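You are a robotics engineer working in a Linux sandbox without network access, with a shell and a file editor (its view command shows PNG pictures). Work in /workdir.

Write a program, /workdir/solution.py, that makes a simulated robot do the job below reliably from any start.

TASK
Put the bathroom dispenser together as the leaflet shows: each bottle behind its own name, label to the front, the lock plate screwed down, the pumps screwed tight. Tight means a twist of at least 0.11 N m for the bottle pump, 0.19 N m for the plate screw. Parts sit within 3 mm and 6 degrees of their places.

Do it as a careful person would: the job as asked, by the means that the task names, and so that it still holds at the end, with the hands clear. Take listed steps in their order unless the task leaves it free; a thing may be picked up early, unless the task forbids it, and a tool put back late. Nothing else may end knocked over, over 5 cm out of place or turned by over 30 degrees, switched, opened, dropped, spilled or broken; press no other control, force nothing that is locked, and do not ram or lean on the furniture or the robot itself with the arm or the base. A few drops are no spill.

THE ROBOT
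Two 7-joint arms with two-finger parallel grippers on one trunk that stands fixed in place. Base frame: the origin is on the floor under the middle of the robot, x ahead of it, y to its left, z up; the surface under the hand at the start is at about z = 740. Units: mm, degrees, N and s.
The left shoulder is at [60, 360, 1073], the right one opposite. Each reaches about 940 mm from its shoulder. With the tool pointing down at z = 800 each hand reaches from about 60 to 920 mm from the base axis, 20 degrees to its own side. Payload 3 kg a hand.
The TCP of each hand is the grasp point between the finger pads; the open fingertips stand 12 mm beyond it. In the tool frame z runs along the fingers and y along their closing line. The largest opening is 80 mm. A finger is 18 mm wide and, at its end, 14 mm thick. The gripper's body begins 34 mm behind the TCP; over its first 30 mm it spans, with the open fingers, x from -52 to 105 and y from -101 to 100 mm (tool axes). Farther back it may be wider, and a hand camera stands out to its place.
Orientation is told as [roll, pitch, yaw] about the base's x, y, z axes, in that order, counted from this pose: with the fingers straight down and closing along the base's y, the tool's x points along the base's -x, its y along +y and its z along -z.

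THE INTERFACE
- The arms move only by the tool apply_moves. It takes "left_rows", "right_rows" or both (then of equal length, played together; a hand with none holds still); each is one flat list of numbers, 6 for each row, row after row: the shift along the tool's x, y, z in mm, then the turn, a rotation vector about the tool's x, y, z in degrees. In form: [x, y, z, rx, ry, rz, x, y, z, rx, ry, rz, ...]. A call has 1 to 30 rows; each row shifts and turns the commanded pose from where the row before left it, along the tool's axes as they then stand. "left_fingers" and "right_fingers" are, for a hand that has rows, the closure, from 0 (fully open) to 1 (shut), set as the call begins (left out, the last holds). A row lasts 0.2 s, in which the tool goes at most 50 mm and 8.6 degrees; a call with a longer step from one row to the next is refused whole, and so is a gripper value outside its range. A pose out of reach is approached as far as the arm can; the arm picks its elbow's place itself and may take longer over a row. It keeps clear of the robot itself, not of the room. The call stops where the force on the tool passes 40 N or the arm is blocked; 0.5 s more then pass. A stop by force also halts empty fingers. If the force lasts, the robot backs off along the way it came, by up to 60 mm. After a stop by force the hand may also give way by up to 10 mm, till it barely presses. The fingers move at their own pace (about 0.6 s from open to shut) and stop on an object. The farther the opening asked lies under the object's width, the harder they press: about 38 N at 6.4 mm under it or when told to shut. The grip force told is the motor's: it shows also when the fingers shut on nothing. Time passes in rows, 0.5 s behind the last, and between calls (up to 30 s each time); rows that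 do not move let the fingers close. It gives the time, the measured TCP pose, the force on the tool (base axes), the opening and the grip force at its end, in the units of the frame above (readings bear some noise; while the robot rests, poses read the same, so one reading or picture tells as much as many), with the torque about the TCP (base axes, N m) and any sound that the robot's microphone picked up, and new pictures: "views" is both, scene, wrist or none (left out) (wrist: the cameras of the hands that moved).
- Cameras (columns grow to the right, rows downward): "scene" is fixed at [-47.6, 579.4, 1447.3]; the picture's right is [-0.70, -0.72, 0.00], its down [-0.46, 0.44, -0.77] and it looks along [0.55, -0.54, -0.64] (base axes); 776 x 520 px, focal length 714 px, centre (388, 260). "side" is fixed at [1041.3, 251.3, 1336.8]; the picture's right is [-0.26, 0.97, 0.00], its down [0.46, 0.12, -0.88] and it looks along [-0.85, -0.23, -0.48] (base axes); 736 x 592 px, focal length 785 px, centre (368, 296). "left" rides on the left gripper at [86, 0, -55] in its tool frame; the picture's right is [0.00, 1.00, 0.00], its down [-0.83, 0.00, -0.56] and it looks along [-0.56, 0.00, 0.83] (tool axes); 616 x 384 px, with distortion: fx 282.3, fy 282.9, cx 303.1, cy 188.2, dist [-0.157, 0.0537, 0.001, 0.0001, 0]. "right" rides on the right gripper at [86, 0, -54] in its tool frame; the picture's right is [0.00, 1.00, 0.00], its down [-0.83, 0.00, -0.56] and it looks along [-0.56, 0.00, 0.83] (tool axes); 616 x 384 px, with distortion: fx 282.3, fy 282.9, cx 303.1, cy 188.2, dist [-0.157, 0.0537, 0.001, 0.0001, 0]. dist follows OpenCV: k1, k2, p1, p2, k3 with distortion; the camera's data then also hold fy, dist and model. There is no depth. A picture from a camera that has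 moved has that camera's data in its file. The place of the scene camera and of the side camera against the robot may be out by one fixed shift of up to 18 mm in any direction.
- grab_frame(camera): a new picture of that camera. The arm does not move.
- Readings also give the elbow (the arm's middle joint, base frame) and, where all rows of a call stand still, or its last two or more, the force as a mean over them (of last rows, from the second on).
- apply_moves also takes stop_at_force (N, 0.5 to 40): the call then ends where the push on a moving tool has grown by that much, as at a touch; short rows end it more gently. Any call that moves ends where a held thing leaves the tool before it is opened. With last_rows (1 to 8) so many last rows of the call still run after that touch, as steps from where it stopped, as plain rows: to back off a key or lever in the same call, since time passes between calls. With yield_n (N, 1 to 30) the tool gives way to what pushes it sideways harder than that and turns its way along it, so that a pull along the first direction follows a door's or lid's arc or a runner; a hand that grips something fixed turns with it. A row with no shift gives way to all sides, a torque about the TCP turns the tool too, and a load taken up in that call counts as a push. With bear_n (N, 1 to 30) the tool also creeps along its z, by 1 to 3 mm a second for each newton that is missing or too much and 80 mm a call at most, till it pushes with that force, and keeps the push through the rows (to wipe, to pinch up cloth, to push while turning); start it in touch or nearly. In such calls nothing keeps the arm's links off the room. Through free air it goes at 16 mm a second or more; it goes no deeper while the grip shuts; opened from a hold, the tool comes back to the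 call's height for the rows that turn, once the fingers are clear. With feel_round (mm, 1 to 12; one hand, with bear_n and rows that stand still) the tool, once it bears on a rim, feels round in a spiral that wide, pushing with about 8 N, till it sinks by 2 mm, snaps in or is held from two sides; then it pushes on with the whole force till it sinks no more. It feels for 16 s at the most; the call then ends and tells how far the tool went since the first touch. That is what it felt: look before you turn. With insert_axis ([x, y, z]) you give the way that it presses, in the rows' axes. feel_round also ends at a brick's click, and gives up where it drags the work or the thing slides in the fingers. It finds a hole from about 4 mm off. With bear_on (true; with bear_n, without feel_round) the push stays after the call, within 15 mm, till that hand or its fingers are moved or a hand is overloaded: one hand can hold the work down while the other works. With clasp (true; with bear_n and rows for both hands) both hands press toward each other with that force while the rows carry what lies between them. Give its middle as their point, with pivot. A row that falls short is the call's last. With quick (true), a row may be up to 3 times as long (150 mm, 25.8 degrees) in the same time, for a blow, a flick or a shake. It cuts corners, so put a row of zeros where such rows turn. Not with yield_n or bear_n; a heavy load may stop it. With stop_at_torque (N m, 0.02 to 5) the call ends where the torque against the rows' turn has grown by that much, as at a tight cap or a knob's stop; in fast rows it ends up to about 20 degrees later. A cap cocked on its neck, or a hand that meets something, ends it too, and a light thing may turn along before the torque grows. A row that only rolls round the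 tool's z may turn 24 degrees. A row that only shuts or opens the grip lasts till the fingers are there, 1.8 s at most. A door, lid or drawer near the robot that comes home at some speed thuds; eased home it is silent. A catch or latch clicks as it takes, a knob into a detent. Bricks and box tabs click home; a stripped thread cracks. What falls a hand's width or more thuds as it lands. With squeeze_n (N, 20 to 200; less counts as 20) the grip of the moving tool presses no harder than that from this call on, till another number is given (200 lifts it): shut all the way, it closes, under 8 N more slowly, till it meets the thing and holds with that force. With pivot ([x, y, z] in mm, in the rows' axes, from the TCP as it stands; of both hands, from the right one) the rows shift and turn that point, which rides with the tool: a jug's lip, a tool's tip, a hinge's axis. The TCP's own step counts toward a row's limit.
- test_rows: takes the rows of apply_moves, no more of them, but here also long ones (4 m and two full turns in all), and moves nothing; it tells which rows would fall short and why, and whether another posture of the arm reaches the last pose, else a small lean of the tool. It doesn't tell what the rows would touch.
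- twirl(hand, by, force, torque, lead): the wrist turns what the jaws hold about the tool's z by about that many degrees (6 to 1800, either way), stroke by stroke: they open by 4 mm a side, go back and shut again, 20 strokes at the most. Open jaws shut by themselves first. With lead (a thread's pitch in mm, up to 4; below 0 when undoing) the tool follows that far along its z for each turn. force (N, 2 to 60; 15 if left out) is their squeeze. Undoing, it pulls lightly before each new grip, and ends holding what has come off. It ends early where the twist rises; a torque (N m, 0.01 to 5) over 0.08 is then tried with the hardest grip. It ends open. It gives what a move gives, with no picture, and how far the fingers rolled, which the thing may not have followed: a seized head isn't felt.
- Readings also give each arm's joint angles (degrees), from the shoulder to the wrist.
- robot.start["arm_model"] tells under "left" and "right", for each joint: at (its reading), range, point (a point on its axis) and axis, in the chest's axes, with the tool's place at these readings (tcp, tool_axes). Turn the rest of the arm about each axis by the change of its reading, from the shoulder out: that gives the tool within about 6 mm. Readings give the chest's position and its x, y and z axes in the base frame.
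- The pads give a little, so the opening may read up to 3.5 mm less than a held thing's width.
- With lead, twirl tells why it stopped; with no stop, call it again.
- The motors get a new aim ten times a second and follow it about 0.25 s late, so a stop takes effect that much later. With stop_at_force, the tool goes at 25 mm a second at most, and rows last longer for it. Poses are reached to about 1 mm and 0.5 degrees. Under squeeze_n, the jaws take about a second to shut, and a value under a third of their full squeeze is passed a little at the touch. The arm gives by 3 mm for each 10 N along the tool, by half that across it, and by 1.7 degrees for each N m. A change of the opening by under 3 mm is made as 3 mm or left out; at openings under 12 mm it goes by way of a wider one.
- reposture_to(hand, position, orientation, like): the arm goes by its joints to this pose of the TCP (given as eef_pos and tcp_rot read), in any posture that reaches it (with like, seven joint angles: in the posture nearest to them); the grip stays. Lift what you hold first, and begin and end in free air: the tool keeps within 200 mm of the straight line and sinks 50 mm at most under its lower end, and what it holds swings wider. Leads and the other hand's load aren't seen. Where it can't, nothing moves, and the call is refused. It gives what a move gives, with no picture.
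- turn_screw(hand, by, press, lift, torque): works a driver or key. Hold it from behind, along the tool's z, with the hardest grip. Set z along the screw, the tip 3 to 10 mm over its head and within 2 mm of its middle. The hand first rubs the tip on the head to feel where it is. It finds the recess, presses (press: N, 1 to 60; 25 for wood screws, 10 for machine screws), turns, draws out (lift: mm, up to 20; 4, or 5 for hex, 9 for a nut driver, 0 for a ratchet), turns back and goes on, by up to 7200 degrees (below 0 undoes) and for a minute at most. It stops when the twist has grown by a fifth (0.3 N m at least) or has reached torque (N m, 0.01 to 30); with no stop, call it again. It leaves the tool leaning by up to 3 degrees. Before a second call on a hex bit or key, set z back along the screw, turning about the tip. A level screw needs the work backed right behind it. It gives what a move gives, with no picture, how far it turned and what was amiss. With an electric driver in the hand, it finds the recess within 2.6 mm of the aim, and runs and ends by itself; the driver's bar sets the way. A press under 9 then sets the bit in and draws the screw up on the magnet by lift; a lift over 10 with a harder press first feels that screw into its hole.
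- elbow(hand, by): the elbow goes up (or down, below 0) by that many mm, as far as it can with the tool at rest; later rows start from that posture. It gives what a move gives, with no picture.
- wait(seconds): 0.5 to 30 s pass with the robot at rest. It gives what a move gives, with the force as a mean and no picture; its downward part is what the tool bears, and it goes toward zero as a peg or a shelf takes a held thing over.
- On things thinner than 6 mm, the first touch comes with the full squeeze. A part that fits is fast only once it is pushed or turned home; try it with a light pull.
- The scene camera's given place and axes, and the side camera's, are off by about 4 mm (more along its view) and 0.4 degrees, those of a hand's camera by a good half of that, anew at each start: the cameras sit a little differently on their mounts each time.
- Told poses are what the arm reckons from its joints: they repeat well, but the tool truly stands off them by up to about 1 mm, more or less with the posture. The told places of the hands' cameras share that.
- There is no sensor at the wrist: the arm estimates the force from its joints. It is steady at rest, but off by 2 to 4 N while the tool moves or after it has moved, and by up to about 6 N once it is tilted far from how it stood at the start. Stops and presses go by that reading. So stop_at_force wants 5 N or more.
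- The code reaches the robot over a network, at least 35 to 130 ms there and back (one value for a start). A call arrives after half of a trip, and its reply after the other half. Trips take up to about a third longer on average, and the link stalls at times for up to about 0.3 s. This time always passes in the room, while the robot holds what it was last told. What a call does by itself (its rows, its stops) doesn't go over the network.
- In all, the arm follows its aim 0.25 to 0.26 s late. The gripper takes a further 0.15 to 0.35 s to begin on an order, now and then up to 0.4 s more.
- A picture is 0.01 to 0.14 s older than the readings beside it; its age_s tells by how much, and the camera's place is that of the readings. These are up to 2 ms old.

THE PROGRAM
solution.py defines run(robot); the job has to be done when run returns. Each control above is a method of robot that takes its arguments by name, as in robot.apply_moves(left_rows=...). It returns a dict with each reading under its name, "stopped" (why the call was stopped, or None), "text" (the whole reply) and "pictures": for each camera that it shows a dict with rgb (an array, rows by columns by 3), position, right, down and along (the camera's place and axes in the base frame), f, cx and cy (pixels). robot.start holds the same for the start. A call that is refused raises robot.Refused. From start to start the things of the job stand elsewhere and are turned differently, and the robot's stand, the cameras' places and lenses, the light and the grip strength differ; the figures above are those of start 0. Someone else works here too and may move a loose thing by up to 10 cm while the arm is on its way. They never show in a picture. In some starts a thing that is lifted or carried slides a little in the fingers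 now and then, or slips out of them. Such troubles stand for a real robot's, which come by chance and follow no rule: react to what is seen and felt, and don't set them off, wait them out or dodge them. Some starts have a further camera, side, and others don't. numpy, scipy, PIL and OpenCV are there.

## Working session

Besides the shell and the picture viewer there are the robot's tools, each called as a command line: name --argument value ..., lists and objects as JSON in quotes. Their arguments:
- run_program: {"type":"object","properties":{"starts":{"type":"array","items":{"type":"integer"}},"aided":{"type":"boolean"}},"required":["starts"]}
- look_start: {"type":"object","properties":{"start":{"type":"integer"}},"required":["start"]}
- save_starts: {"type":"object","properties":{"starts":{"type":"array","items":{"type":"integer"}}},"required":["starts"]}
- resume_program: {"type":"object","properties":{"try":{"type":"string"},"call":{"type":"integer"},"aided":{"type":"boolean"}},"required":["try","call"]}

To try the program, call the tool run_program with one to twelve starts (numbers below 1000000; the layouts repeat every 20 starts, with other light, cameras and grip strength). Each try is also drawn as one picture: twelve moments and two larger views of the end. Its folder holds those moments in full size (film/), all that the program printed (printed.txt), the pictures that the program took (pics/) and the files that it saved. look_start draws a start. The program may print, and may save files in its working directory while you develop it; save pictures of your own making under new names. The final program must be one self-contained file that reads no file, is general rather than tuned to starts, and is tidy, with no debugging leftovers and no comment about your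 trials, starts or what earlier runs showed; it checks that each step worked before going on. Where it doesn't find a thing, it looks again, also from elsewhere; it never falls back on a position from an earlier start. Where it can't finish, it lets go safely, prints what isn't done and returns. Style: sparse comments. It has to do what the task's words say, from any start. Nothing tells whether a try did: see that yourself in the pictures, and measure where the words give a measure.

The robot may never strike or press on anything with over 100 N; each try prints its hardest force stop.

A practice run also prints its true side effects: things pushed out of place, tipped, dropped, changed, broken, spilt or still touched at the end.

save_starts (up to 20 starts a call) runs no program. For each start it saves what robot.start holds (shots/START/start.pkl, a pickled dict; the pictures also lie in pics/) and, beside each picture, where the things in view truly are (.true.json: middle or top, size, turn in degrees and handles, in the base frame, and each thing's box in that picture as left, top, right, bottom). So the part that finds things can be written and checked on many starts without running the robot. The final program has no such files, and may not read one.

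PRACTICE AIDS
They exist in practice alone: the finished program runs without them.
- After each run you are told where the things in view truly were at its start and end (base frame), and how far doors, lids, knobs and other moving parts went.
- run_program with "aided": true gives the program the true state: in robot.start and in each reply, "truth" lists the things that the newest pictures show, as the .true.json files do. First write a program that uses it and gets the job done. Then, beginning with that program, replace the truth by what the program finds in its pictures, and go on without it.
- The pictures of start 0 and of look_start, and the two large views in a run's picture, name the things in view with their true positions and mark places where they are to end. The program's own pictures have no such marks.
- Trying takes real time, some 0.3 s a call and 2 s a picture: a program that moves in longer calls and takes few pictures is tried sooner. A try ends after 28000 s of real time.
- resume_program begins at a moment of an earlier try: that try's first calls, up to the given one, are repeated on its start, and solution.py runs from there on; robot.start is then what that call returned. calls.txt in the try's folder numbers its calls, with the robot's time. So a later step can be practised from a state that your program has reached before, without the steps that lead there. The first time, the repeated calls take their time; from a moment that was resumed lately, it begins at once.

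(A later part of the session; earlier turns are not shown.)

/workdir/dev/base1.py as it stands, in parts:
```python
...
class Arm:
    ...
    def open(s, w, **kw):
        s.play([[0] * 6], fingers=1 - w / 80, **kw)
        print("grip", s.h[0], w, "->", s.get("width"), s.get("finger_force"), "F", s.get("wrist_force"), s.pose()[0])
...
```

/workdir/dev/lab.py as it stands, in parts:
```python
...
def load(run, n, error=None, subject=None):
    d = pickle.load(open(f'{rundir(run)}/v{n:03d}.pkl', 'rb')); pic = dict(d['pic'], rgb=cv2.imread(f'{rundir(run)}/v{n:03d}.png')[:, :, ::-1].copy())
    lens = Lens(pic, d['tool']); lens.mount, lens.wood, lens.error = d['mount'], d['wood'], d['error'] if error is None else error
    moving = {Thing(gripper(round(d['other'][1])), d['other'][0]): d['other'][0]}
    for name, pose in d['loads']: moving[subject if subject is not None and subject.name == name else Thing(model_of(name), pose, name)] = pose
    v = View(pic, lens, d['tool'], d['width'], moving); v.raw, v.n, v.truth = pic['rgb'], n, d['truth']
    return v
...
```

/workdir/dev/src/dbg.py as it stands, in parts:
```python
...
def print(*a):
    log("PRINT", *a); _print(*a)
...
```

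```bash
cd /workdir; cat dev/src/g_job.py dev/src/dbg.py dev/e14.py dev/ed.py
```

```text
# ---------------------------------------------------------------- moving things

APPROACH = 130.0
Plan = namedtuple("Plan", "cost hand grasp")


class Mover(Finder):
    """Chooses hands and grasps, and takes things up."""

    def plan(self, thing, seats=(), hands=None, start=None):
        """The easiest hand and grasp to take a thing to one of the seats, or None."""
        obstacles, best = self.scene.obstacles(thing), Plan(np.inf, None, None)
        for hand in hands or [hand for hand in self.hands if not hand.load]:
            grasps = self.scene.grasps(thing)
            costs = hand.ease([compose(start or thing.pose, grasp.pose) for grasp in grasps], grasps, obstacles)
            for grasp, cost in zip(grasps, costs + [grasp.cost for grasp in grasps]):
                if cost < best.cost and seats:
                    cost += hand.ease([compose(seat.pose, grasp.pose) for seat in seats], [grasp] * len(seats), obstacles).min()
                if cost < best.cost:
                    best = Plan(cost, hand, grasp)
        return best if best.hand else None

    def take(self, thing, plan):
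        if not plan:
            raise Trouble(f"no hand can get at the {thing.name}")
        plan.hand.other.park()
        plan.hand.pick(thing, plan.grasp)
        return plan.hand

    def free_spots(self, thing):
        """Upright seats on open parts of the board, the nearest first."""
        obstacles = self.scene.obstacles(thing)
        spots = [self.board.at(*at) for at in lattice(np.linspace(-100, 100, 5), np.arange(-300, 301, 50), 0)]
        for spot in [at_height(thing.p, self.scene.floor)] + sorted(spots, key=lambda spot: norm(spot - thing.p)):
            on_board = np.all(np.abs(carry(inverse(self.board.pose), spot)[:2]) < (110, 315))
            poses = [upright(spot, yaw) for yaw in range(0, 360, 45)]
            seats = [Thing(None, pose) for pose in poses if on_board and obstacles.clearance(thing.model, raised(pose, 10)) > 8]
            if seats:
                yield seats

    def set_down(self, hand, seats):
        hand.put_in(hand.easiest(seats), 15, 4)

    def fetch(self, thing, seats, hands=None):
        """Takes a thing up so that it can go to one of the seats, setting it down turned first if need be."""
        plan = self.plan(thing, seats, hands)
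        if not plan and thing in self.bottles:
            for stops in self.free_spots(thing):
                stops = [stop for stop in stops if self.plan(thing, seats, hands, stop.pose)]
                first = stops and self.plan(thing, stops)
                if first:
                    self.set_down(self.take(thing, first), stops)
                    self.find(thing)
                    plan = self.plan(thing, seats, hands)
                    break
        return self.take(thing, plan)

    def meetings(self, thing, grips):
        """Poses of a thing in mid-air for two hands at these poses in its frame, the easiest first."""
        axes = [grips[hand][1][:, 2] for hand in self.hands]
        middle = np.mean([grips[hand][0] for hand in self.hands], axis=0)
        level = Rotation.align_vectors([(0, 1, -1), (0, -1, -1)], axes)[0].as_matrix()
        poses = []
        for x, y, yaw, lean in itertools.product((380, 430, 480), (-60, 0, 60), (0, 25, -25), (0, 15, -15)):
            R = spin(Z * yaw) @ spin(X * lean) @ level
            pose = vec(x, y, 0) - R @ middle, R
            parts = [Thing(thing.model, pose)] + [Thing(gripper(80), compose(pose, grips[hand])) for hand in self.hands]
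            poses.append((pose[0] + Z * (self.scene.ceiling + 10 - min(part.corners[:, 2].min() for part in parts)), R))
        rooms = [hand.room([compose(compose(pose, grips[hand]), (-Z * back, LEVEL)) for pose in poses])
                 for hand in self.hands for back in (0, APPROACH)]
        leaflet = Obstacles([self.scene.leaflet], self.scene.floor)
        for room, pose in sorted(zip(np.min(rooms, axis=0), poses), key=lambda pair: -pair[0]):
            if room > 5 and all(leaflet.clearance(gripper(80), compose(pose, grip)) > 20 for grip in grips.values()):
                yield room, pose

    def hand_over(self, thing, grasps):
        """Passes a held thing to the other hand, which takes it by one of the grasps."""
        giver, taker = thing.carrier, thing.carrier.other
        held = inverse(thing.local)
        shapes = [Thing(gripper(opening), compose(held, (-Z * back, LEVEL)))
                  for opening, back in ((round(giver.width), 0), (giver.grasp.opening, 0), (giver.grasp.opening, 40))]
        obstacles = Obstacles(shapes, -np.inf)
        options = []
        for grasp in grasps:
            gap = min(obstacles.clearance(gripper(grasp.opening), compose(grasp.pose, (-Z * back, LEVEL))) for back in (0, 30, 60))
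            for room, pose in itertools.islice(self.meetings(thing, {giver: held, taker: grasp.pose}), int(gap > 3)):
                options.append((min(room, 25) + min(gap, 15) - 5 * grasp.cost, grasp, pose))
        if not options:
            raise Trouble(f"the {thing.name} can't be passed to the {taker.name} hand")
        _, grasp, pose = max(options, key=lambda option: option[0])

        def before(back):
            return compose(compose(thing.pose, grasp.pose), (-Z * back, LEVEL))

        taker.park()
        giver.reach(giver.holding_at(pose))
        taker.reach(before(APPROACH), grasp.opening)
        for back in (60, 0):
            taker.check(thing)
            if taker.sink(before(back)):
                raise Trouble(f"the fingers met something on their way to the {thing.name}")
        taker.close_on(thing, grasp)
        giver.load = None
        giver.grip(giver.grasp.opening)
        giver.shift(-giver.aim[1][:, 2] * APPROACH, step=20.0)
        giver.park()
        taker.feel_load()

    def erect(self, thing, user):
        """Takes a lying thing by its side with one hand, and passes it end-on to the other."""
        self.take(thing, self.plan(thing, hands=[user.other]))
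        self.hand_over(thing, thing.model.grasps)


# ---------------------------------------------------------------- the job

STROKE = 270.0


def seat_over(points, z):
    """The pose whose y axis runs from the last point to the first."""
    return upright(at_height(np.mean(points, axis=0), z), heading(points[0] - points[-1]) - 90)


class Job(Mover):

    def __init__(self, link):
        super().__init__(link)
        self.tight = set()
        self.driver_home, self.driver_side = None, None

    def seat_bottle(self, bottle):
        seat = self.holder.seat(0, self.pocket[bottle], POCKET_FLOOR)
        if not bottle.held:
            self.find(bottle)
            self.read_label(bottle)
            self.fetch(bottle, [seat])
        hand = bottle.carrier
        hand.other.park()
        if not self.confirm(self.holder, hand):
            self.find(self.holder)
        hand.put_in(seat, POCKET_RIM - POCKET_FLOOR + 10)
        view = self.look_at_side(bottle, 0)
        if not self.scene.shows(bottle, [view]):
            raise Trouble(f"the {bottle.name} does not stand in its pocket")
        bottle.pose = seat.pose
        if self.faces(bottle, [view]).get(0, 1) < PRINTED / 2:
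            self.labelled.discard(bottle)
            raise Trouble(f"the {bottle.name} does not show its label")

    def plate_seats(self):
        return [self.holder.seat(0, 0, POST_HEIGHT, yaw=yaw) for yaw in (0, 180)]

    def take_plate(self):
        self.find(self.plate)
        self.fetch(self.plate, self.plate_seats(), [self.right])

    def measure_tops(self):
        """Locates the holder by its posts. Returns the middles of the necks, in the holder's frame."""
        def tops():
            return ([self.holder.at(0, y, POST_HEIGHT) for y in POSTS],
                    [self.holder.at(0, y, POCKET_FLOOR + BOTTLE_HEIGHT) for y in POCKETS])

        self.find(self.holder)
        hand = self.plate.carrier.other
        hand.other.park()
        view = hand.look_at(np.vstack(tops()), self.holder, distances=(200, 240))
        hand.check(self.holder, view)
        self.holder.pose = seat_over([centre_of(POST_TOP, top, view, "post") for top in tops()[0]], self.holder.p[2])
        return carry(inverse(self.holder.pose), [centre_of(MOUTH, top, view, "neck") for top in tops()[1]])

    def lay_plate(self):
        hand, necks = self.plate.carrier, self.measure_tops()
        log("  necks", *necks)
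        seat = hand.easiest(self.plate_seats())
        over_necks = Thing(None, compose(seat_over(necks, POST_HEIGHT), (0 * Z, seat.local[1])), carrier=self.holder)
        height = necks[0][2] - POST_HEIGHT
        hand.other.park()
        hand.hover(over_necks, height + 6)
        for _ in range(3):
            view = hand.view()
            hand.check(self.plate, view)
            view.moving.clear()
            guess = min(carry(self.holder.pose, necks), key=lambda neck: norm(neck - view.eye[0]))
            error = centre_of(MOUTH, guess, view, "neck") - guess
            self.holder.pose = self.holder.p + error, self.holder.R
            hand.settle(raised(hand.holding_at(over_necks.pose), height + 6), self.plate.local[0])
            if norm(error) < 1.5:
                break
        hand.lower_in(raised(over_necks.pose, height - 10))
        hand.lower_in(seat.pose, 3.5)
        hand.leave(self.holder)
        hand.withdraw(hand.grasp.opening)
        self.plate.pose = seat.pose
        if not self.confirm(self.plate):
            raise Trouble("the lock plate does not lie on its posts")

    def insert_screw(self, screw, y):
        seats = [self.plate.seat(0, y, PLATE_THICKNESS + SCREW_LOOSE, yaw=yaw) for yaw in range(0, 360, 30)]
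        if not screw.held:
            self.find(screw)
            self.fetch(screw, seats)
        hand = screw.carrier
        hand.put_in(hand.easiest(seats), SCREW_LENGTH - SCREW_LOOSE + 5)
        if not self.confirm(screw):
            raise Trouble("the screw does not stand in its hole")

    def stroke_start(self, hand, screw):
        """The yaw from which the wrist can turn a whole stroke clockwise."""
        return hand.yaw_for(screw.p, hand.WRIST_MID) + STROKE / 2

    def driving_room(self, hand, screw):
        start = self.stroke_start(hand, screw)
        return hand.room([(screw.p + Z * 190, pointing(start - turn)) for turn in np.linspace(0, STROKE, 4)]).min()

    def take_driver(self, hand):
        if not self.driver.held:
            self.find(self.driver)
            self.driver_home = self.driver_home or Thing(None, self.driver.pose)
            self.driver_side = self.take(self.driver, self.plan(self.driver, hands=[hand.other])).grasp
        self.hand_over(self.driver, DRIVER.grasps)

    def return_driver(self):
        if self.driver.carrier.grasp is not self.driver_side:
            self.hand_over(self.driver, [self.driver_side])
        self.set_down(self.driver.carrier, [self.driver_home])
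        self.confirm(self.driver)

    def drive(self, screw):
        hand = self.driver.carrier
        start = pointing(self.stroke_start(hand, screw))

        def tip():
            return carry(self.driver.local, DRIVER_TIP)

        def over(height):
            R = spin(swing_between(start @ self.driver.local[1][:, 2], -Z)) @ start
            return screw.p + Z * height - R @ tip(), R

        hand.other.park()
        hand.reach(over(14))
        for stroke in range(16):
            view = hand.view()
            hand.check(self.driver, view)
            hand.check(self.plate, view)
            hand.settle(over(3), tip())
            hand.play([STILL] * 4, bear_n=10)
            log("   down", self.driver.at(*DRIVER_TIP) - screw.p, tip()); st(hand)
            stopped = hand.roll(STROKE, pivot=tip(), bear_n=10, stop_at_torque=0.45)
            log("   turned", self.driver.at(*DRIVER_TIP) - screw.p, self.driver.at(*DRIVER_TIP)[2], vs_truth(screw)); st(hand)
            if stopped:
                hand.play([STILL] * 3, bear_n=10); st(hand, "static")
            screw.pose = at_height(screw.p, self.driver.at(*DRIVER_TIP)[2] + 2), screw.R
            hand.play([[0, 0, -11, 0, 0, 0], STILL])
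            if stopped:
                self.tight.add(screw)
                break
            hand.roll(-STROKE, pivot=tip())
        hand.go(hand.above(hand.aim))

    def mount_pump(self, pump, bottle):
        seat = bottle.seat(0, 0, BOTTLE_HEIGHT + PUMP_LOOSE)
        if not pump.held:
            self.find(pump)
            self.fetch(pump, [seat])
        hand = pump.carrier
        hand.other.park()
        hand.hover(seat, PUMP_TUBE - PUMP_LOOSE + 10)
        hand.lower_in(seat.pose, 2.5)
        hand.leave(bottle)
        start = self.holder.yaw + 180 * (hand is self.right)
        for stroke in range(4):
            back = wrap(start - swing_twist(hand.aim[1])[1] - 90) + 90
            if back > 45:
                hand.grip(66)
                hand.roll(-back)
                hand.settle((at_height(pump.p, hand.pose[0][2]), pointing(start)))
                hand.grip(0, 30)
            hand.play([STILL] * 2, bear_n=4); st(hand, "begin")
            hand.roll(180 + 25 * (stroke == 3), bear_n=4)
            hand.play([STILL] * 3, bear_n=4); st(hand, "stroke")
        pump.pose = at_height(pump.p, bottle.p[2] + BOTTLE_HEIGHT + PUMP_TIGHT), self.holder.R
        hand.withdraw(66)
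        self.confirm(pump)

    def attempt(self, step, *arguments):
        for _ in range(3):
            try:
                return step(*arguments)
            except Trouble as trouble:
                print(f"Trying again: {trouble}.")
                self.recover()
        raise Trouble("gave up")

    def recover(self):
        for hand in self.hands:
            if hand.load and hand.width < 0.5 * hand.grasp.width:
                hand.load.found = False
                hand.leave(None)
            hand.go(hand.above(hand.aim), step=15.0)

    def assemble(self):
        self.survey()
        first, middle, last = sorted(self.bottles, key=self.pocket.get)
        self.attempt(self.seat_bottle, first)
        self.attempt(self.seat_bottle, last)
        self.attempt(self.take_plate)
        self.attempt(self.seat_bottle, middle)
        self.attempt(self.lay_plate)
        for screw, y in zip(sorted(self.screws, key=lambda screw: screw.lies), sorted(POSTS)):
            self.attempt(self.insert_screw, screw, y)
        for screw in self.screws:
            rooms = {hand: [self.driving_room(hand, s) for s in self.screws] for hand in self.hands}
            log("rooms", list(rooms.values()))
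            if self.driver.held and self.driving_room(self.driver.carrier, screw) < 5:
                self.attempt(self.return_driver)
            if not self.driver.held:
                self.attempt(self.take_driver, max(self.hands, key=lambda hand: (self.driving_room(hand, screw) > 5, min(rooms[hand]))))
            self.attempt(self.drive, screw)
        self.attempt(self.return_driver)
        for pump, bottle in zip(sorted(self.pumps, key=lambda pump: pump.lies), (first, middle, last)):
            if not pump.lies:
                self.attempt(self.mount_pump, pump, bottle)
        for hand in self.hands:
            hand.park()


import pickle, builtins, time as _time, os, traceback
np.set_printoptions(suppress=True, precision=1, linewidth=220)
_print = builtins.print
DBG = dict(link=None, truth={}, n=0, job=None, quiet=0)
def log(*a):
    with open("log.txt", "a") as f: _print("%4.0f" % DBG["t"] if "t" in DBG else "", *a, file=f)
def print(*a):
    log("PRINT", *a); _print(*a)
_call = Link.call
def _logged(self, control, **a):
    DBG["link"] = self; DBG["calls"] = DBG.get("calls", 0) + 1
    r = _call(self, control, **a); DBG["t"] = r["time"]
    for l in r["text"].split("\n"):
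        if l and not l.startswith(("time", "left_", "right_", "chest", "left joints", "right joints", "stops so far")) and "picture" not in l: log("   >>", l[:130])
    if r.get("pictures") and r.get("truth"): DBG["truth"] = r["truth"]
    return r
Link.call = _logged
TNAME = {"board": "board", "holder": "holder", "lock plate": "lock plate", "screwdriver": "driver", "screw": "plate screw", "pump": "pump"}
def vs_truth(t):
    key = TNAME.get(t.name, t.name.split()[0])
    c = t.middle if t.name != "board" else t.p
    T = [q for q in DBG["truth"] if key in q["name"]]
    if not T: return ""
    q = min(T, key=lambda q: norm(vec(*q["centre"]) - c)); e = c - q["centre"]
    if t.name == "board": e[2] = 0
    return "| err %5.1f %5.1f %5.1f tyaw %d tilt %d" % (*e, wrap(q["yaw"] + 90), q["tilt"])
def tilt_of(t): return np.degrees(np.arccos(np.clip(t.R[2, 2], -1, 1)))
_fit = fit
def fit(thing, views, *a, **k):
    p0, R0 = thing.pose
    m = _fit(thing, views, *a, **k)
    log("  fit %-10s m%.2f v%s" % (thing.name[:10], m, ",".join(str(getattr(v, "n", "?")) for v in views)), thing.p, "yaw %.1f tilt %.1f" % (heading(thing.R[:, 2]) if thing.lies else thing.yaw, tilt_of(thing)), "d", thing.p - p0, "%.1f" % norm(rotvec_of(thing.R @ R0.T)), "HELD" if thing.held else "", vs_truth(thing))
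    with open("fits.pkl", "ab") as f: pickle.dump(dict(views=[v.n for v in views], name=thing.name, before=(p0, R0), after=thing.pose, match=m, held=thing.carrier.name if thing.held else None, error=views[0].lens.error, t=DBG.get("t"),
        others=[(o.name, o.pose) for o in DBG["job"].scene.resting(thing)], truth=DBG["truth"]), f)
    return m
_view = Hand.view
def _v(self):
    v = _view(self); DBG["n"] += 1; v.n = DBG["n"]; pic = dict(self.link.now["pictures"][self.name])
    cv2.imwrite("v%03d.png" % v.n, pic.pop("rgb")[:, :, ::-1])
    pickle.dump(dict(pic=pic, arm=self.name, tool=self.pose, width=self.width, mount=self.lens.mount, wood=self.lens.wood, error=self.lens.error, truth=self.link.now.get("truth"), other=(self.other.pose, self.other.width),
        loads=[(h.load.name, h.load.pose) for h in (self, self.other) if h.load]), open("v%03d.pkl" % v.n, "wb"))
    log(" view", v.n, self.name, self.pose[0], self.read("tcp_rot"), "q", np.round(self.read("joint angles")).astype(int), "elb", np.round(self.read("elbow")).astype(int))
    return v
Hand.view = _v
def st(arm, tag=""):
    log(tag, arm.name[0], arm.pose[0], arm.read("tcp_rot"), "F", arm.read("wrist_force"), "Tz", arm.read("torque")[2], "w", arm.width)
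def traced(cls, *names, state=False):
    for name in names:
        def wrap_(f, name=name):
            def g(self, *a, **k):
                if not state: log("#", name, *[getattr(x, "name", "") for x in a], "call", DBG.get("calls"))
                r = f(self, *a, **k)
                if state: st(self, "  %s -> %s" % (name, np.round(r, 1) if isinstance(r, float) else r))
                return r
            return g
        if hasattr(cls, name): setattr(cls, name, wrap_(getattr(cls, name)))
_init = Finder.__init__
def _i(self, link):
    DBG["job"] = self; _init(self, link)
Finder.__init__ = _i
_faces = Finder.faces
def _f(self, b, views):
    r = _faces(self, b, views); log("  faces", b.name, "yaw %.0f" % b.yaw, {k: round(v, 2) for k, v in r.items()}, vs_truth(b)); return r
Finder.faces = _f
traced(Finder, "survey", "calibrate", "find", "spot", "read_label", "read_tags")
traced(Hand, "pick", "hover", "withdraw")
traced(Hand, "close_on", "lower", state=True)
traced(Arm, "sink", "settle", state=True)
traced(Mover, "hand_over", "set_down", "fetch")
traced(Job, "seat_bottle", "lay_plate", "take_plate", "take_driver", "return_driver", "insert_screw", "drive", "mount_pump")
_plan = Mover.plan
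def _p(self, thing, *a, **k):
    t0 = _time.process_time(); r = _plan(self, thing, *a, **k)
    log("  plan", thing.name, r and ("%.2f" % r.cost, r.hand.name, "yaw %.0f" % swing_twist(compose(thing.pose, r.grasp.pose)[1])[1], r.grasp.pose[0]), "%.1fs" % (_time.process_time() - t0)); return r
Mover.plan = _p
def run(robot):
    job = Job(Link(robot))
    try:
        job.assemble()
    except Exception:
        log(traceback.format_exc()); _print(traceback.format_exc()[-300:])
D='/workdir/dev/src/'
def sub(p,a,b):
    s=open(D+p).read(); assert a in s,(p,a); open(D+p,'w').write(s.replace(a,b))
def between(p,a,b,new):
    s=open(D+p).read(); i=s.index(a); j=s.index(b,i+1) if b else len(s); open(D+p,'w').write(s[:i]+new+s[j:])
```

```bash
cd /workdir; cat dev/mock.py dev/show.py dev/lab.py; ls; ls tries 2>/dev/null | tail -5
```

```text
# dry run without physics or pictures: checks reach and clearance of the planned moves
exec(open('/workdir/dev/lab.py').read())
import json, traceback
CENTRES={0:(428,50),1:(428,-100),2:(378,-100),3:(378,-50),4:(378,0),5:(478,0),6:(478,50),7:(428,-100),8:(478,-50),9:(528,-100),10:(428,-50),11:(478,-100),12:(428,-100),13:(478,-100),14:(478,-150),15:(478,0),16:(478,-50),17:(578,0),18:(528,-150),19:(528,-150)}
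def log(*a): pass
def st(*a): pass
def vs_truth(t): return ''
NOTES=[]; CUR=dict(step='')
class Mock:
    class Refused(Exception): pass
    def __init__(s,n):
        s.start=pickle.load(open(f'/workdir/shots/{n}/start.pkl','rb')); s.now=dict(s.start); s.job=None; s.width={}; s.strokes=0; s.seen={}
    def note(s,key,value):
        key=(CUR['step'],key)
        if value<s.seen.get(key,(1e9,))[0]: s.seen[key]=(value,)
    def reposture_to(s,hand,position,orientation,like):
        s.now.update({hand+'_eef_pos':position,hand+'_tcp_rot':orientation,hand+'_joint angles':like,'stopped':None}); return dict(s.now)
    def apply_moves(s,**a):
        h=s.job.left if 'left_rows' in a else s.job.right; n=h.name; rows=np.reshape(a[n+'_rows'],(-1,6)); p,R=h.pose; pivot=vec(*a.get('pivot',(0,0,0)))
        q=np.array([s.now[n+'_joint angles']]); text=''
        if n+'_fingers' in a: s.now[n+'_width']=80*(1-a[n+'_fingers']) if a[n+'_fingers']<1 else s.width.get(n,0)
        obs=[(t,Obstacles([t],-1e9)) for t in s.job.scene.resting()]+[(Thing(None,None,'floor'),Obstacles([],s.job.scene.floor))]
        other=Obstacles([h.other.body],-1e9)
        for r in rows:
            if not r.any(): continue
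            if norm(r[:3])>50 or (norm(r[3:])>8.6 and (norm(r[3:5])>0 or abs(r[5])>24)): raise s.Refused('row too long %s'%r)
            T=R@spin(r[3:]); p,R=p+R@(r[:3]+pivot)-T@pivot,T
            seed=np.array([h.seed(p,R)]); seed[0,6]=h.wrist_angle(p,R,q[0,6])
            Q,room,elb=h.chain.solve(np.array([p,p]),np.array([R,R]),np.vstack([seed,q]),15)
            k=0 if room[0]>5 and abs(Q[0]-q[0]).max()<40 else 1 if room[1]>=0 else 0
            q=Q[k:k+1]
            if room.max()<2: s.note(n+' reach',room.max())
            for part in h.parts((p,R)):
                for t,o in obs:
                    if t.name=='floor' or norm(t.middle-part.p)<420:
                        g=o.clearance(part.model,part.pose) if part.model is not (h.load and h.load.model) or 'stop_at_force' not in a else 9
                        if g<0 and t is not CUR.get('target'): s.note('%s %s hits %s'%(n,'load' if h.load and part.model is h.load.model else 'hand',t.name),g)
            g=other.clearance(gripper(round(h.width)),(p,R))
            if g<25: s.note('hands near',g)
        stopped=None
        if 'stop_at_torque' in a: s.strokes+=1; stopped='torque' if s.strokes%2==0 else None
        s.now.update({n+'_eef_pos':p.tolist(),n+'_tcp_rot':Rotation.from_matrix(R@DOWN).as_euler('xyz',degrees=True).tolist(),n+'_joint angles':q[0].tolist(),'stopped':stopped,'text':text,n+'_torque':[0,0,0.5*(s.strokes%2==0)]})
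        return dict(s.now)
Hand.view=lambda self: Sight(self.lens,self.pose,self.width,self.in_the_way(self.pose))
def _refit(self,t,v): t.match=1; return 1
Scene.refit=_refit
centre_of=lambda m,g,v,n: g
Finder.faces=lambda self,b,v:{0:1}
_close=Hand.close_on
def _c(self,t,g): self.link.robot.width[self.name]=g.width; return _close(self,t,g)
Hand.close_on=_c
_lower=Hand.lower
def _l(self,pose,*a):
    self.sink(self.holding_at(pose)); return 0.0
Hand.lower=_l
for name in 'seat_bottle take_plate lay_plate insert_screw take_driver return_driver drive mount_pump hand_over'.split():
    def w(f,name=name):
        def g(self,*a):
            old=CUR['step']; CUR['step']=name
            r=f(self,*a); CUR['step']=old; return r
        return g
    if hasattr(Job,name): setattr(Job,name,w(getattr(Job,name)))
_take=Mover.take
def _t(self,t,plan):
    CUR['target']=t
    if plan: NOTES.append('%s:%s%.1f'%(t.name[:6],plan.hand.name[0],plan.cost))
    return _take(self,t,plan)
Mover.take=_t
def setup(n,rng):
    m=Mock(n); job=Job(Link(m)); m.job=job; B=vec(*CENTRES[n],750); T={}
    for f in glob.glob(f'/workdir/shots/{n}/pics/*.true.json'):
        J=json.load(open(f))
        for t in (J if isinstance(J,list) else J['things']): T[t['name'],tuple(t['centre'])]=t
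    def survey():
        for h in job.hands: h.park()
        job.board.pose=upright(B); job.holder.pose=upright(B+(85,0,0)); job.plate.pose=upright(B+(-20,0,12)); job.driver.pose=(B+(-100,42,16.8),spin(Z*-90)@spin(Y*92.8))
        for b,at,y in zip(job.bottles,((-75,300),(70,290),(-10,205)),POCKETS):
            t=[t for (k,_),t in T.items() if k.startswith(b.name[:5]) and 'bottle' in k]
            b.pose=upright(at_height(t[0]['centre'],750) if t else B+(*at,0),(t[0]['yaw']+90 if t and not os.environ.get('RND') else rng.uniform(0,360))); job.pocket[b]=y; job.labelled.add(b)
        ly=[t for (k,_),t in T.items() if 'screw' in k and 'driver' not in k and t['tilt']>30]
        for s,at in zip(job.screws,SCREW_HOLES): s.pose=upright(B+(*at,20)); s.pass_to(job.board)
        for s,t in zip(job.screws[::-1],ly): s.carrier=None; s.pose=(at_height(t['centre'],755.2),spin(Z*rng.uniform(0,360))@spin(Y*78))
        for s,at in zip(job.pumps,STANDS): s.pose=upright(B+(*at,113)); s.pass_to(job.board)
        for t in job.scene.things+[job.board]: t.found=True
    job.survey=survey
    return m,job
if __name__=='__main__':
  for n in map(int,sys.argv[1:]):
    m,job=setup(n,np.random.default_rng(n+int(os.environ.get('RND',0)))); NOTES.clear(); t0=time.time()
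    try: job.assemble()
    except Exception as e: print('   EXC',traceback.format_exc()[-400:] if not isinstance(e,Trouble) else e)
    print('L%d %s %.0fs'%(n,CENTRES[n],time.time()-t0),' '.join(NOTES))
    print('    ','; '.join('%s: %s %.0f'%(*k,v[0]) for k,v in m.seen.items()),flush=True)
# show.py run view[:name] ... : overlays of the fits made on those views
exec(open('/workdir/dev/lab.py').read())
run=sys.argv[1]; F=fits(run); ims=[]; sc=float(os.environ.get('SC',1)); size=os.environ.get('SIZE'); gain=float(os.environ.get('GAIN',1))
for a in sys.argv[2:]:
    n,_,name=a.partition(':'); n=int(n)
    fs=[f for f in F if n in f['views'] and name in f['name']]
    if not fs: ims.append(draw(load(run,n),[],sc=sc,text=str(n),gain=gain)); continue
    last={f['name']:f for f in fs}; ts=[]; 
    held=[f for f in last.values() if f['held']]
    T={k:Thing(model_of(k),f['after'],k) for k,f in last.items()}
    v=load(run,n,fs[-1]['error'],T[held[0]['name']] if held else None)
    o=[Thing(model_of(k),p,k) for k,p in fs[-1]['others'] if k not in T or (k in('screw','pump'))]
    t=T[fs[-1]['name']]
    at=t.at(*eval(os.environ['AT'])) if 'AT' in os.environ else t.middle
    ims.append(draw(v,list(T.values()) if not os.environ.get('RAW') else [],sc=sc,others=o,crop=at if size else None,size=size and tuple(map(int,size.split('x'))),text='%d %s'%(n,' '.join('%s %.2f'%(k[:6],f['match']) for k,f in last.items())),gain=gain))
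grid(ims,int(os.environ.get('COLS',2)),'m1.png')
# offline bench: loads the sources and the views and fits that a dev run saved
import os; os.environ['OMP_NUM_THREADS']='1'; os.environ['OPENBLAS_NUM_THREADS']='1'
import glob, pickle, sys, time
import numpy as np
np.set_printoptions(suppress=True, precision=2, linewidth=220)
SRC = sorted(glob.glob('/workdir/dev/src/[a-z]_*.py'))
exec(compile(''.join(open(f).read() for f in SRC), 'src', 'exec'), globals())
def model_of(name):
    if name.endswith(' bottle'): return BOTTLES[name[:-7]]
    return {'board': BOARD, 'stands': FIXTURES, 'leaflet': LEAFLET, 'holder': HOLDER, 'lock plate': PLATE, 'screwdriver': DRIVER, 'screw': SCREW, 'pump': PUMP, 'post': POST_TOP, 'neck': MOUTH}[name]
def rundir(r): return sorted(glob.glob(f'/workdir/runs/{r}*'))[-1] if '_' in str(r) else sorted(glob.glob(f'/workdir/runs/*_start{r}'))[-1]
def fits(run):
    out = []
    with open(rundir(run) + '/fits.pkl', 'rb') as f:
        while True:
            try: out.append(pickle.load(f))
            except EOFError: return out
def load(run, n, error=None, subject=None):
    d = pickle.load(open(f'{rundir(run)}/v{n:03d}.pkl', 'rb')); pic = dict(d['pic'], rgb=cv2.imread(f'{rundir(run)}/v{n:03d}.png')[:, :, ::-1].copy())
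    lens = Lens(pic, d['tool']); lens.mount, lens.wood, lens.error = d['mount'], d['wood'], d['error'] if error is None else error
    moving = {Thing(gripper(round(d['other'][1])), d['other'][0]): d['other'][0]}
    for name, pose in d['loads']: moving[subject if subject is not None and subject.name == name else Thing(model_of(name), pose, name)] = pose
    v = View(pic, lens, d['tool'], d['width'], moving); v.raw, v.n, v.truth = pic['rgb'], n, d['truth']
    return v
def replay(run, f, when='after'):
    t = Thing(model_of(f['name']), f[when], f['name'])
    return t, [load(run, n, f['error'], t if f['held'] else None) for n in f['views']], [Thing(model_of(n), p, n) for n, p in f['others']]
def grid(ims, cols, out, sc=1):
    H = max(i.shape[0] for i in ims); W = max(i.shape[1] for i in ims); rows = (len(ims) + cols - 1) // cols
    M = np.zeros((rows * (H + 2), cols * (W + 2), 3), np.uint8)
    for k, i in enumerate(ims):
        if i.ndim == 2: i = np.dstack([i] * 3)
        M[k // cols * (H + 2):k // cols * (H + 2) + i.shape[0], k % cols * (W + 2):k % cols * (W + 2) + i.shape[1]] = i
    if sc != 1: M = cv2.resize(M, None, fx=sc, fy=sc, interpolation=cv2.INTER_AREA if sc < 1 else cv2.INTER_CUBIC)
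    cv2.imwrite('/workdir/viz/' + out, M[:, :, ::-1])
def draw(view, things, sc=2, crop=None, others=(), size=None, text='', gain=1):
    im = cv2.resize(np.uint8(np.clip(view.raw * float(gain), 0, 255)), None, fx=sc, fy=sc, interpolation=cv2.INTER_CUBIC)
    for t in things:
        P, n, tone = outline(t, view, [o for o in (*things, *others) if o is not t])
        for u, k in zip(view.project(carry(t.pose, P)), tone):
            cv2.circle(im, tuple(np.int32(((u + .5) * sc - .5) * 16)), 14, {0: (255, 0, 255), 1: (255, 0, 0), -1: (0, 255, 255)}[int(k)], -1, cv2.LINE_AA, 4)
    if crop is not None:
        u = np.int32(view.project(vec(*crop)) * sc); w, h = size or (300, 300)
        im = np.pad(im, ((2000, 2000), (2000, 2000), (0, 0)))[2000 + u[1] - h // 2:2000 + u[1] + h // 2, 2000 + u[0] - w // 2:2000 + u[0] + w // 2]
    im = np.ascontiguousarray(im[::-1, ::-1])
    if text: cv2.putText(im, text, (3, 14), cv2.FONT_HERSHEY_SIMPLEX, 0.45, (255, 255, 255), 1, cv2.LINE_AA)
    return im
def classes(view):
    col = dict(wood=(150, 100, 40), table=(150, 220, 200), green=(0, 200, 0), orange=(255, 100, 0), yellow=(255, 255, 0), dark=(0, 0, 200), light=(255, 255, 255))
    return np.uint8(np.clip(sum(view.maps[k][..., None] * vec(*c) for k, c in col.items()), 0, 255) * (0.5 + 0.5 * view.open_area([])[..., None]))[::-1, ::-1]
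def resid(thing, view, others=(), reach=2):
    p, o, t = outline(thing, view, others); px = view.project(carry(thing.pose, p)); off, s = nearest_edges(view, px, o, t, reach)
    return p, off * np.linalg.norm(carry(thing.pose, p) - view.eye[0], axis=1) / 282, s
__pycache__
dev
pics
runs
shots
solution.py
start0
viz
```

```bash
cd /workdir; ls runs | tail -8; ls runs/$(ls runs | tail -1) | head -30; for r in $(ls runs | tail -3); do echo $r; wc -l runs/$r/log.txt; done; python3 - <<'E'
import pickle,numpy as np
np.set_printoptions(suppress=True, precision=1, linewidth=200)
try:
    P=pickle.load(open('/tmp/pumps.pkl','rb')); print(P)
except Exception as e: print(e)
E
```

```text
021_start21
021_start25
021_start26
021_start29
022_start25
023_start25
023_start26
024_start37
calls.txt
film
film.png
log.txt
pics
printed.txt
solution.py
023_start25
356 runs/023_start25/log.txt
023_start26
382 runs/023_start26/log.txt
024_start37
38 runs/024_start37/log.txt
{'/workdir/runs/017_start20': (array([428. ,  50. , 750.6]), [(array([ 357.8, -155.5,  863.6]), array([[ 1., -0.,  0.],
       [ 0.,  1.,  0.],
       [ 0.,  0.,  1.]]))], [(array([ 423.4, -214.4,  766.7]), array([[-0.4,  0.3,  0.9],
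       [-0.7,  0.6, -0.5],
       [-0.6, -0.8, -0. ]])), (array([ 462.8, -156. ,  766.6]), array([[-0. , -0.4, -0.9],
       [ 0.1,  0.9, -0.4],
       [ 1. , -0.1,  0. ]]))]), '/workdir/runs/018_start21': (array([ 428. , -100. ,  749.3]), [(array([ 357.6, -304.5,  862.3]), array([[ 1., -0.,  0.],
       [ 0.,  1.,  0.],
       [ 0.,  0.,  1.]])), (array([ 397.9, -394.9,  862.3]), array([[ 1.,  0.,  0.],
       [-0.,  1.,  0.],
       [ 0.,  0.,  1.]])), (array([ 488. , -324.6,  862.3]), array([[ 1.,  0.,  0.],
       [-0.,  1.,  0.],
       [ 0.,  0.,  1.]]))], []), '/workdir/runs/017_start22': (array([ 378. , -100. ,  750.3]), [(array([ 308.2, -304.5,  863.3]), array([[ 1., -0.,  0.],
       [ 0.,  1.,  0.],
       [ 0.,  0.,  1.]])), (array([ 348.4, -394.5,  863.3]), array([[ 1.,  0.,  0.],
       [-0.,  1.,  0.],
       [ 0.,  0.,  1.]])), (array([ 438.2, -324.3,  863.3]), array([[ 1., -0.,  0.],
       [ 0.,  1.,  0.],
       [ 0.,  0.,  1.]]))], []), '/workdir/runs/017_start24': (array([378.,   0., 750.]), [(array([ 307. , -204.9,  863. ]), array([[ 1., -0.,  0.],
       [ 0.,  1.,  0.],
       [ 0.,  0.,  1.]])), (array([ 437.6, -224.6,  863. ]), array([[ 1., -0.,  0.],
       [ 0.,  1.,  0.],
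       [ 0.,  0.,  1.]]))], [(array([ 305.8, -267.8,  766.4]), array([[-0.2, -0.1, -1. ],
       [ 0.9,  0.4, -0.2],
       [ 0.4, -0.9, -0. ]]))]), '/workdir/runs/018_start27': (array([ 428. , -100. ,  749.9]), [(array([ 357.2, -305.6,  862.9]), array([[ 1., -0.,  0.],
       [ 0.,  1.,  0.],
       [ 0.,  0.,  1.]])), (array([ 487.4, -325.3,  862.9]), array([[ 1., -0.,  0.],
       [ 0.,  1.,  0.],
       [ 0.,  0.,  1.]]))], [(array([ 434.2, -370.3,  765.8]), array([[-0.5, -0.2,  0.9],
       [-0.8, -0.3, -0.5],
       [ 0.4, -0.9, -0. ]]))]), '/workdir/runs/018_start28': (array([478., -50., 750.]), [(array([ 407.5, -255.6,  863. ]), array([[ 1., -0.,  0.],
       [ 0.,  1.,  0.],
       [ 0.,  0.,  1.]])), (array([ 537.6, -275.9,  863. ]), array([[ 1.,  0.,  0.],
       [-0.,  1.,  0.],
       [ 0.,  0.,  1.]]))], [(array([ 454.2, -283.6,  766.3]), array([[-0.6,  0.8, -0.2],
       [-0.1,  0.2,  1. ],
       [ 0.8,  0.6, -0. ]]))]), '/workdir/runs/017_start29': (array([ 528., -100.,  750.]), [(array([ 459.4, -306.4,  863. ]), array([[ 1., -0.,  0.],
       [ 0.,  1.,  0.],
       [ 0.,  0.,  1.]])), (array([ 589.6, -326.1,  863. ]), array([[ 1.,  0.,  0.],
       [-0.,  1.,  0.],
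       [ 0.,  0.,  1.]]))], [(array([ 377.4, -347.5,  768.7]), array([[ 0.2,  1. , -0.1],
       [ 0. ,  0.1,  1. ],
       [ 1. , -0.2, -0. ]]))]), '/workdir/runs/017_start30': (array([428. , -50. , 750.3]), [(array([ 357. , -254.7,  863.3]), array([[ 1., -0.,  0.],
       [ 0.,  1.,  0.],
       [ 0.,  0.,  1.]])), (array([ 487.3, -274.1,  863.3]), array([[ 1.,  0.,  0.],
       [-0.,  1.,  0.],
       [ 0.,  0.,  1.]]))], [(array([ 356.1, -307. ,  765.5]), array([[-0. ,  0.1, -1. ],
       [-0.3,  1. ,  0.1],
       [ 1. ,  0.3,  0. ]]))]), '/workdir/runs/018_start31': (array([ 478. , -100. ,  750.3]), [(array([ 408.8, -305.3,  863.3]), array([[ 1., -0.,  0.],
       [ 0.,  1.,  0.],
       [ 0.,  0.,  1.]])), (array([ 539. , -325.5,  863.3]), array([[ 1.,  0.,  0.],
       [-0.,  1.,  0.],
       [ 0.,  0.,  1.]]))], [(array([ 502.9, -371.8,  766.2]), array([[-0. ,  0. ,  1. ],
       [-0.9, -0.4, -0. ],
       [ 0.4, -0.9,  0. ]]))]), '/workdir/runs/018_start32': (array([ 428. , -100. ,  749.8]), [(array([ 358.3, -303.9,  862.8]), array([[ 1., -0.,  0.],
       [ 0.,  1.,  0.],
       [ 0.,  0.,  1.]])), (array([ 488.8, -324. ,  862.8]), array([[ 1., -0.,  0.],
       [ 0.,  1.,  0.],
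       [ 0.,  0.,  1.]]))], [(array([ 357.1, -356.4,  765.7]), array([[ 0.2,  0.1, -1. ],
       [ 0.9,  0.4,  0.3],
       [ 0.4, -0.9, -0. ]]))]), '/workdir/runs/018_start33': (array([ 478. , -100. ,  749.5]), [(array([ 408.4, -304.5,  862.5]), array([[ 1., -0.,  0.],
       [ 0.,  1.,  0.],
       [ 0.,  0.,  1.]])), (array([ 538.8, -324.6,  862.5]), array([[ 1.,  0.,  0.],
       [-0.,  1.,  0.],
       [ 0.,  0.,  1.]]))], [(array([ 425.8, -363.8,  765.4]), array([[-0.1, -0.2, -1. ],
       [ 0.2,  0.9, -0.3],
       [ 1. , -0.2, -0. ]]))]), '/workdir/runs/018_start34': (array([ 478., -150.,  750.]), [(array([ 406.9, -353.8,  863. ]), array([[ 1., -0.,  0.],
       [ 0.,  1.,  0.],
       [ 0.,  0.,  1.]])), (array([ 537.1, -374. ,  863. ]), array([[ 1., -0.,  0.],
       [ 0.,  1.,  0.],
       [ 0.,  0.,  1.]]))], [(array([ 377.1, -318.6,  766.1]), array([[-0.4, -0.9, -0. ],
       [ 0. , -0. , -1. ],
       [ 0.9, -0.4,  0. ]]))]), '/workdir/runs/018_start35': (array([478. ,   0. , 750.2]), [(array([ 407.1, -205.4,  863.2]), array([[ 1., -0.,  0.],
       [ 0.,  1.,  0.],
       [ 0.,  0.,  1.]])), (array([ 447.6, -295.8,  863.2]), array([[ 1., -0.,  0.],
       [ 0.,  1.,  0.],
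       [ 0.,  0.,  1.]])), (array([ 537.5, -225.5,  863.2]), array([[ 1.,  0.,  0.],
       [-0.,  1.,  0.],
       [ 0.,  0.,  1.]]))], []), '/workdir/runs/017_start37': (array([578. ,   0. , 749.5]), [(array([ 508.4, -204.4,  862.5]), array([[ 1., -0.,  0.],
       [ 0.,  1.,  0.],
       [ 0.,  0.,  1.]])), (array([ 548.6, -294.9,  862.5]), array([[ 1.,  0.,  0.],
       [-0.,  1.,  0.],
       [ 0.,  0.,  1.]])), (array([ 639.1, -224.3,  862.5]), array([[ 1., -0.,  0.],
       [ 0.,  1.,  0.],
       [ 0.,  0.,  1.]]))], []), '/workdir/runs/018_start38': (array([ 528. , -150. ,  749.6]), [(array([ 456.7, -355.3,  862.6]), array([[ 1., -0.,  0.],
       [ 0.,  1.,  0.],
       [ 0.,  0.,  1.]])), (array([ 587. , -375.2,  862.6]), array([[ 1.,  0.,  0.],
       [-0.,  1.,  0.],
       [ 0.,  0.,  1.]]))], [(array([ 540.4, -387.9,  765.7]), array([[-0.1, -0.3,  1. ],
       [ 0.3,  0.9,  0.3],
       [-1. ,  0.3, -0. ]]))]), '/workdir/runs/018_start39': (array([ 528. , -150. ,  749.8]), [(array([ 456.5, -353.6,  862.8]), array([[ 1., -0.,  0.],
       [ 0.,  1.,  0.],
       [ 0.,  0.,  1.]])), (array([ 587. , -374.1,  862.8]), array([[ 1.,  0.,  0.],
       [-0.,  1.,  0.],
       [ 0.,  0.,  1.]]))], [(array([ 537.5, -411.9,  765.6]), array([[-0.1, -0.1,  1. ],
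       [-0.9, -0.4, -0.1],
       [ 0.4, -0.9, -0. ]]))])}
```

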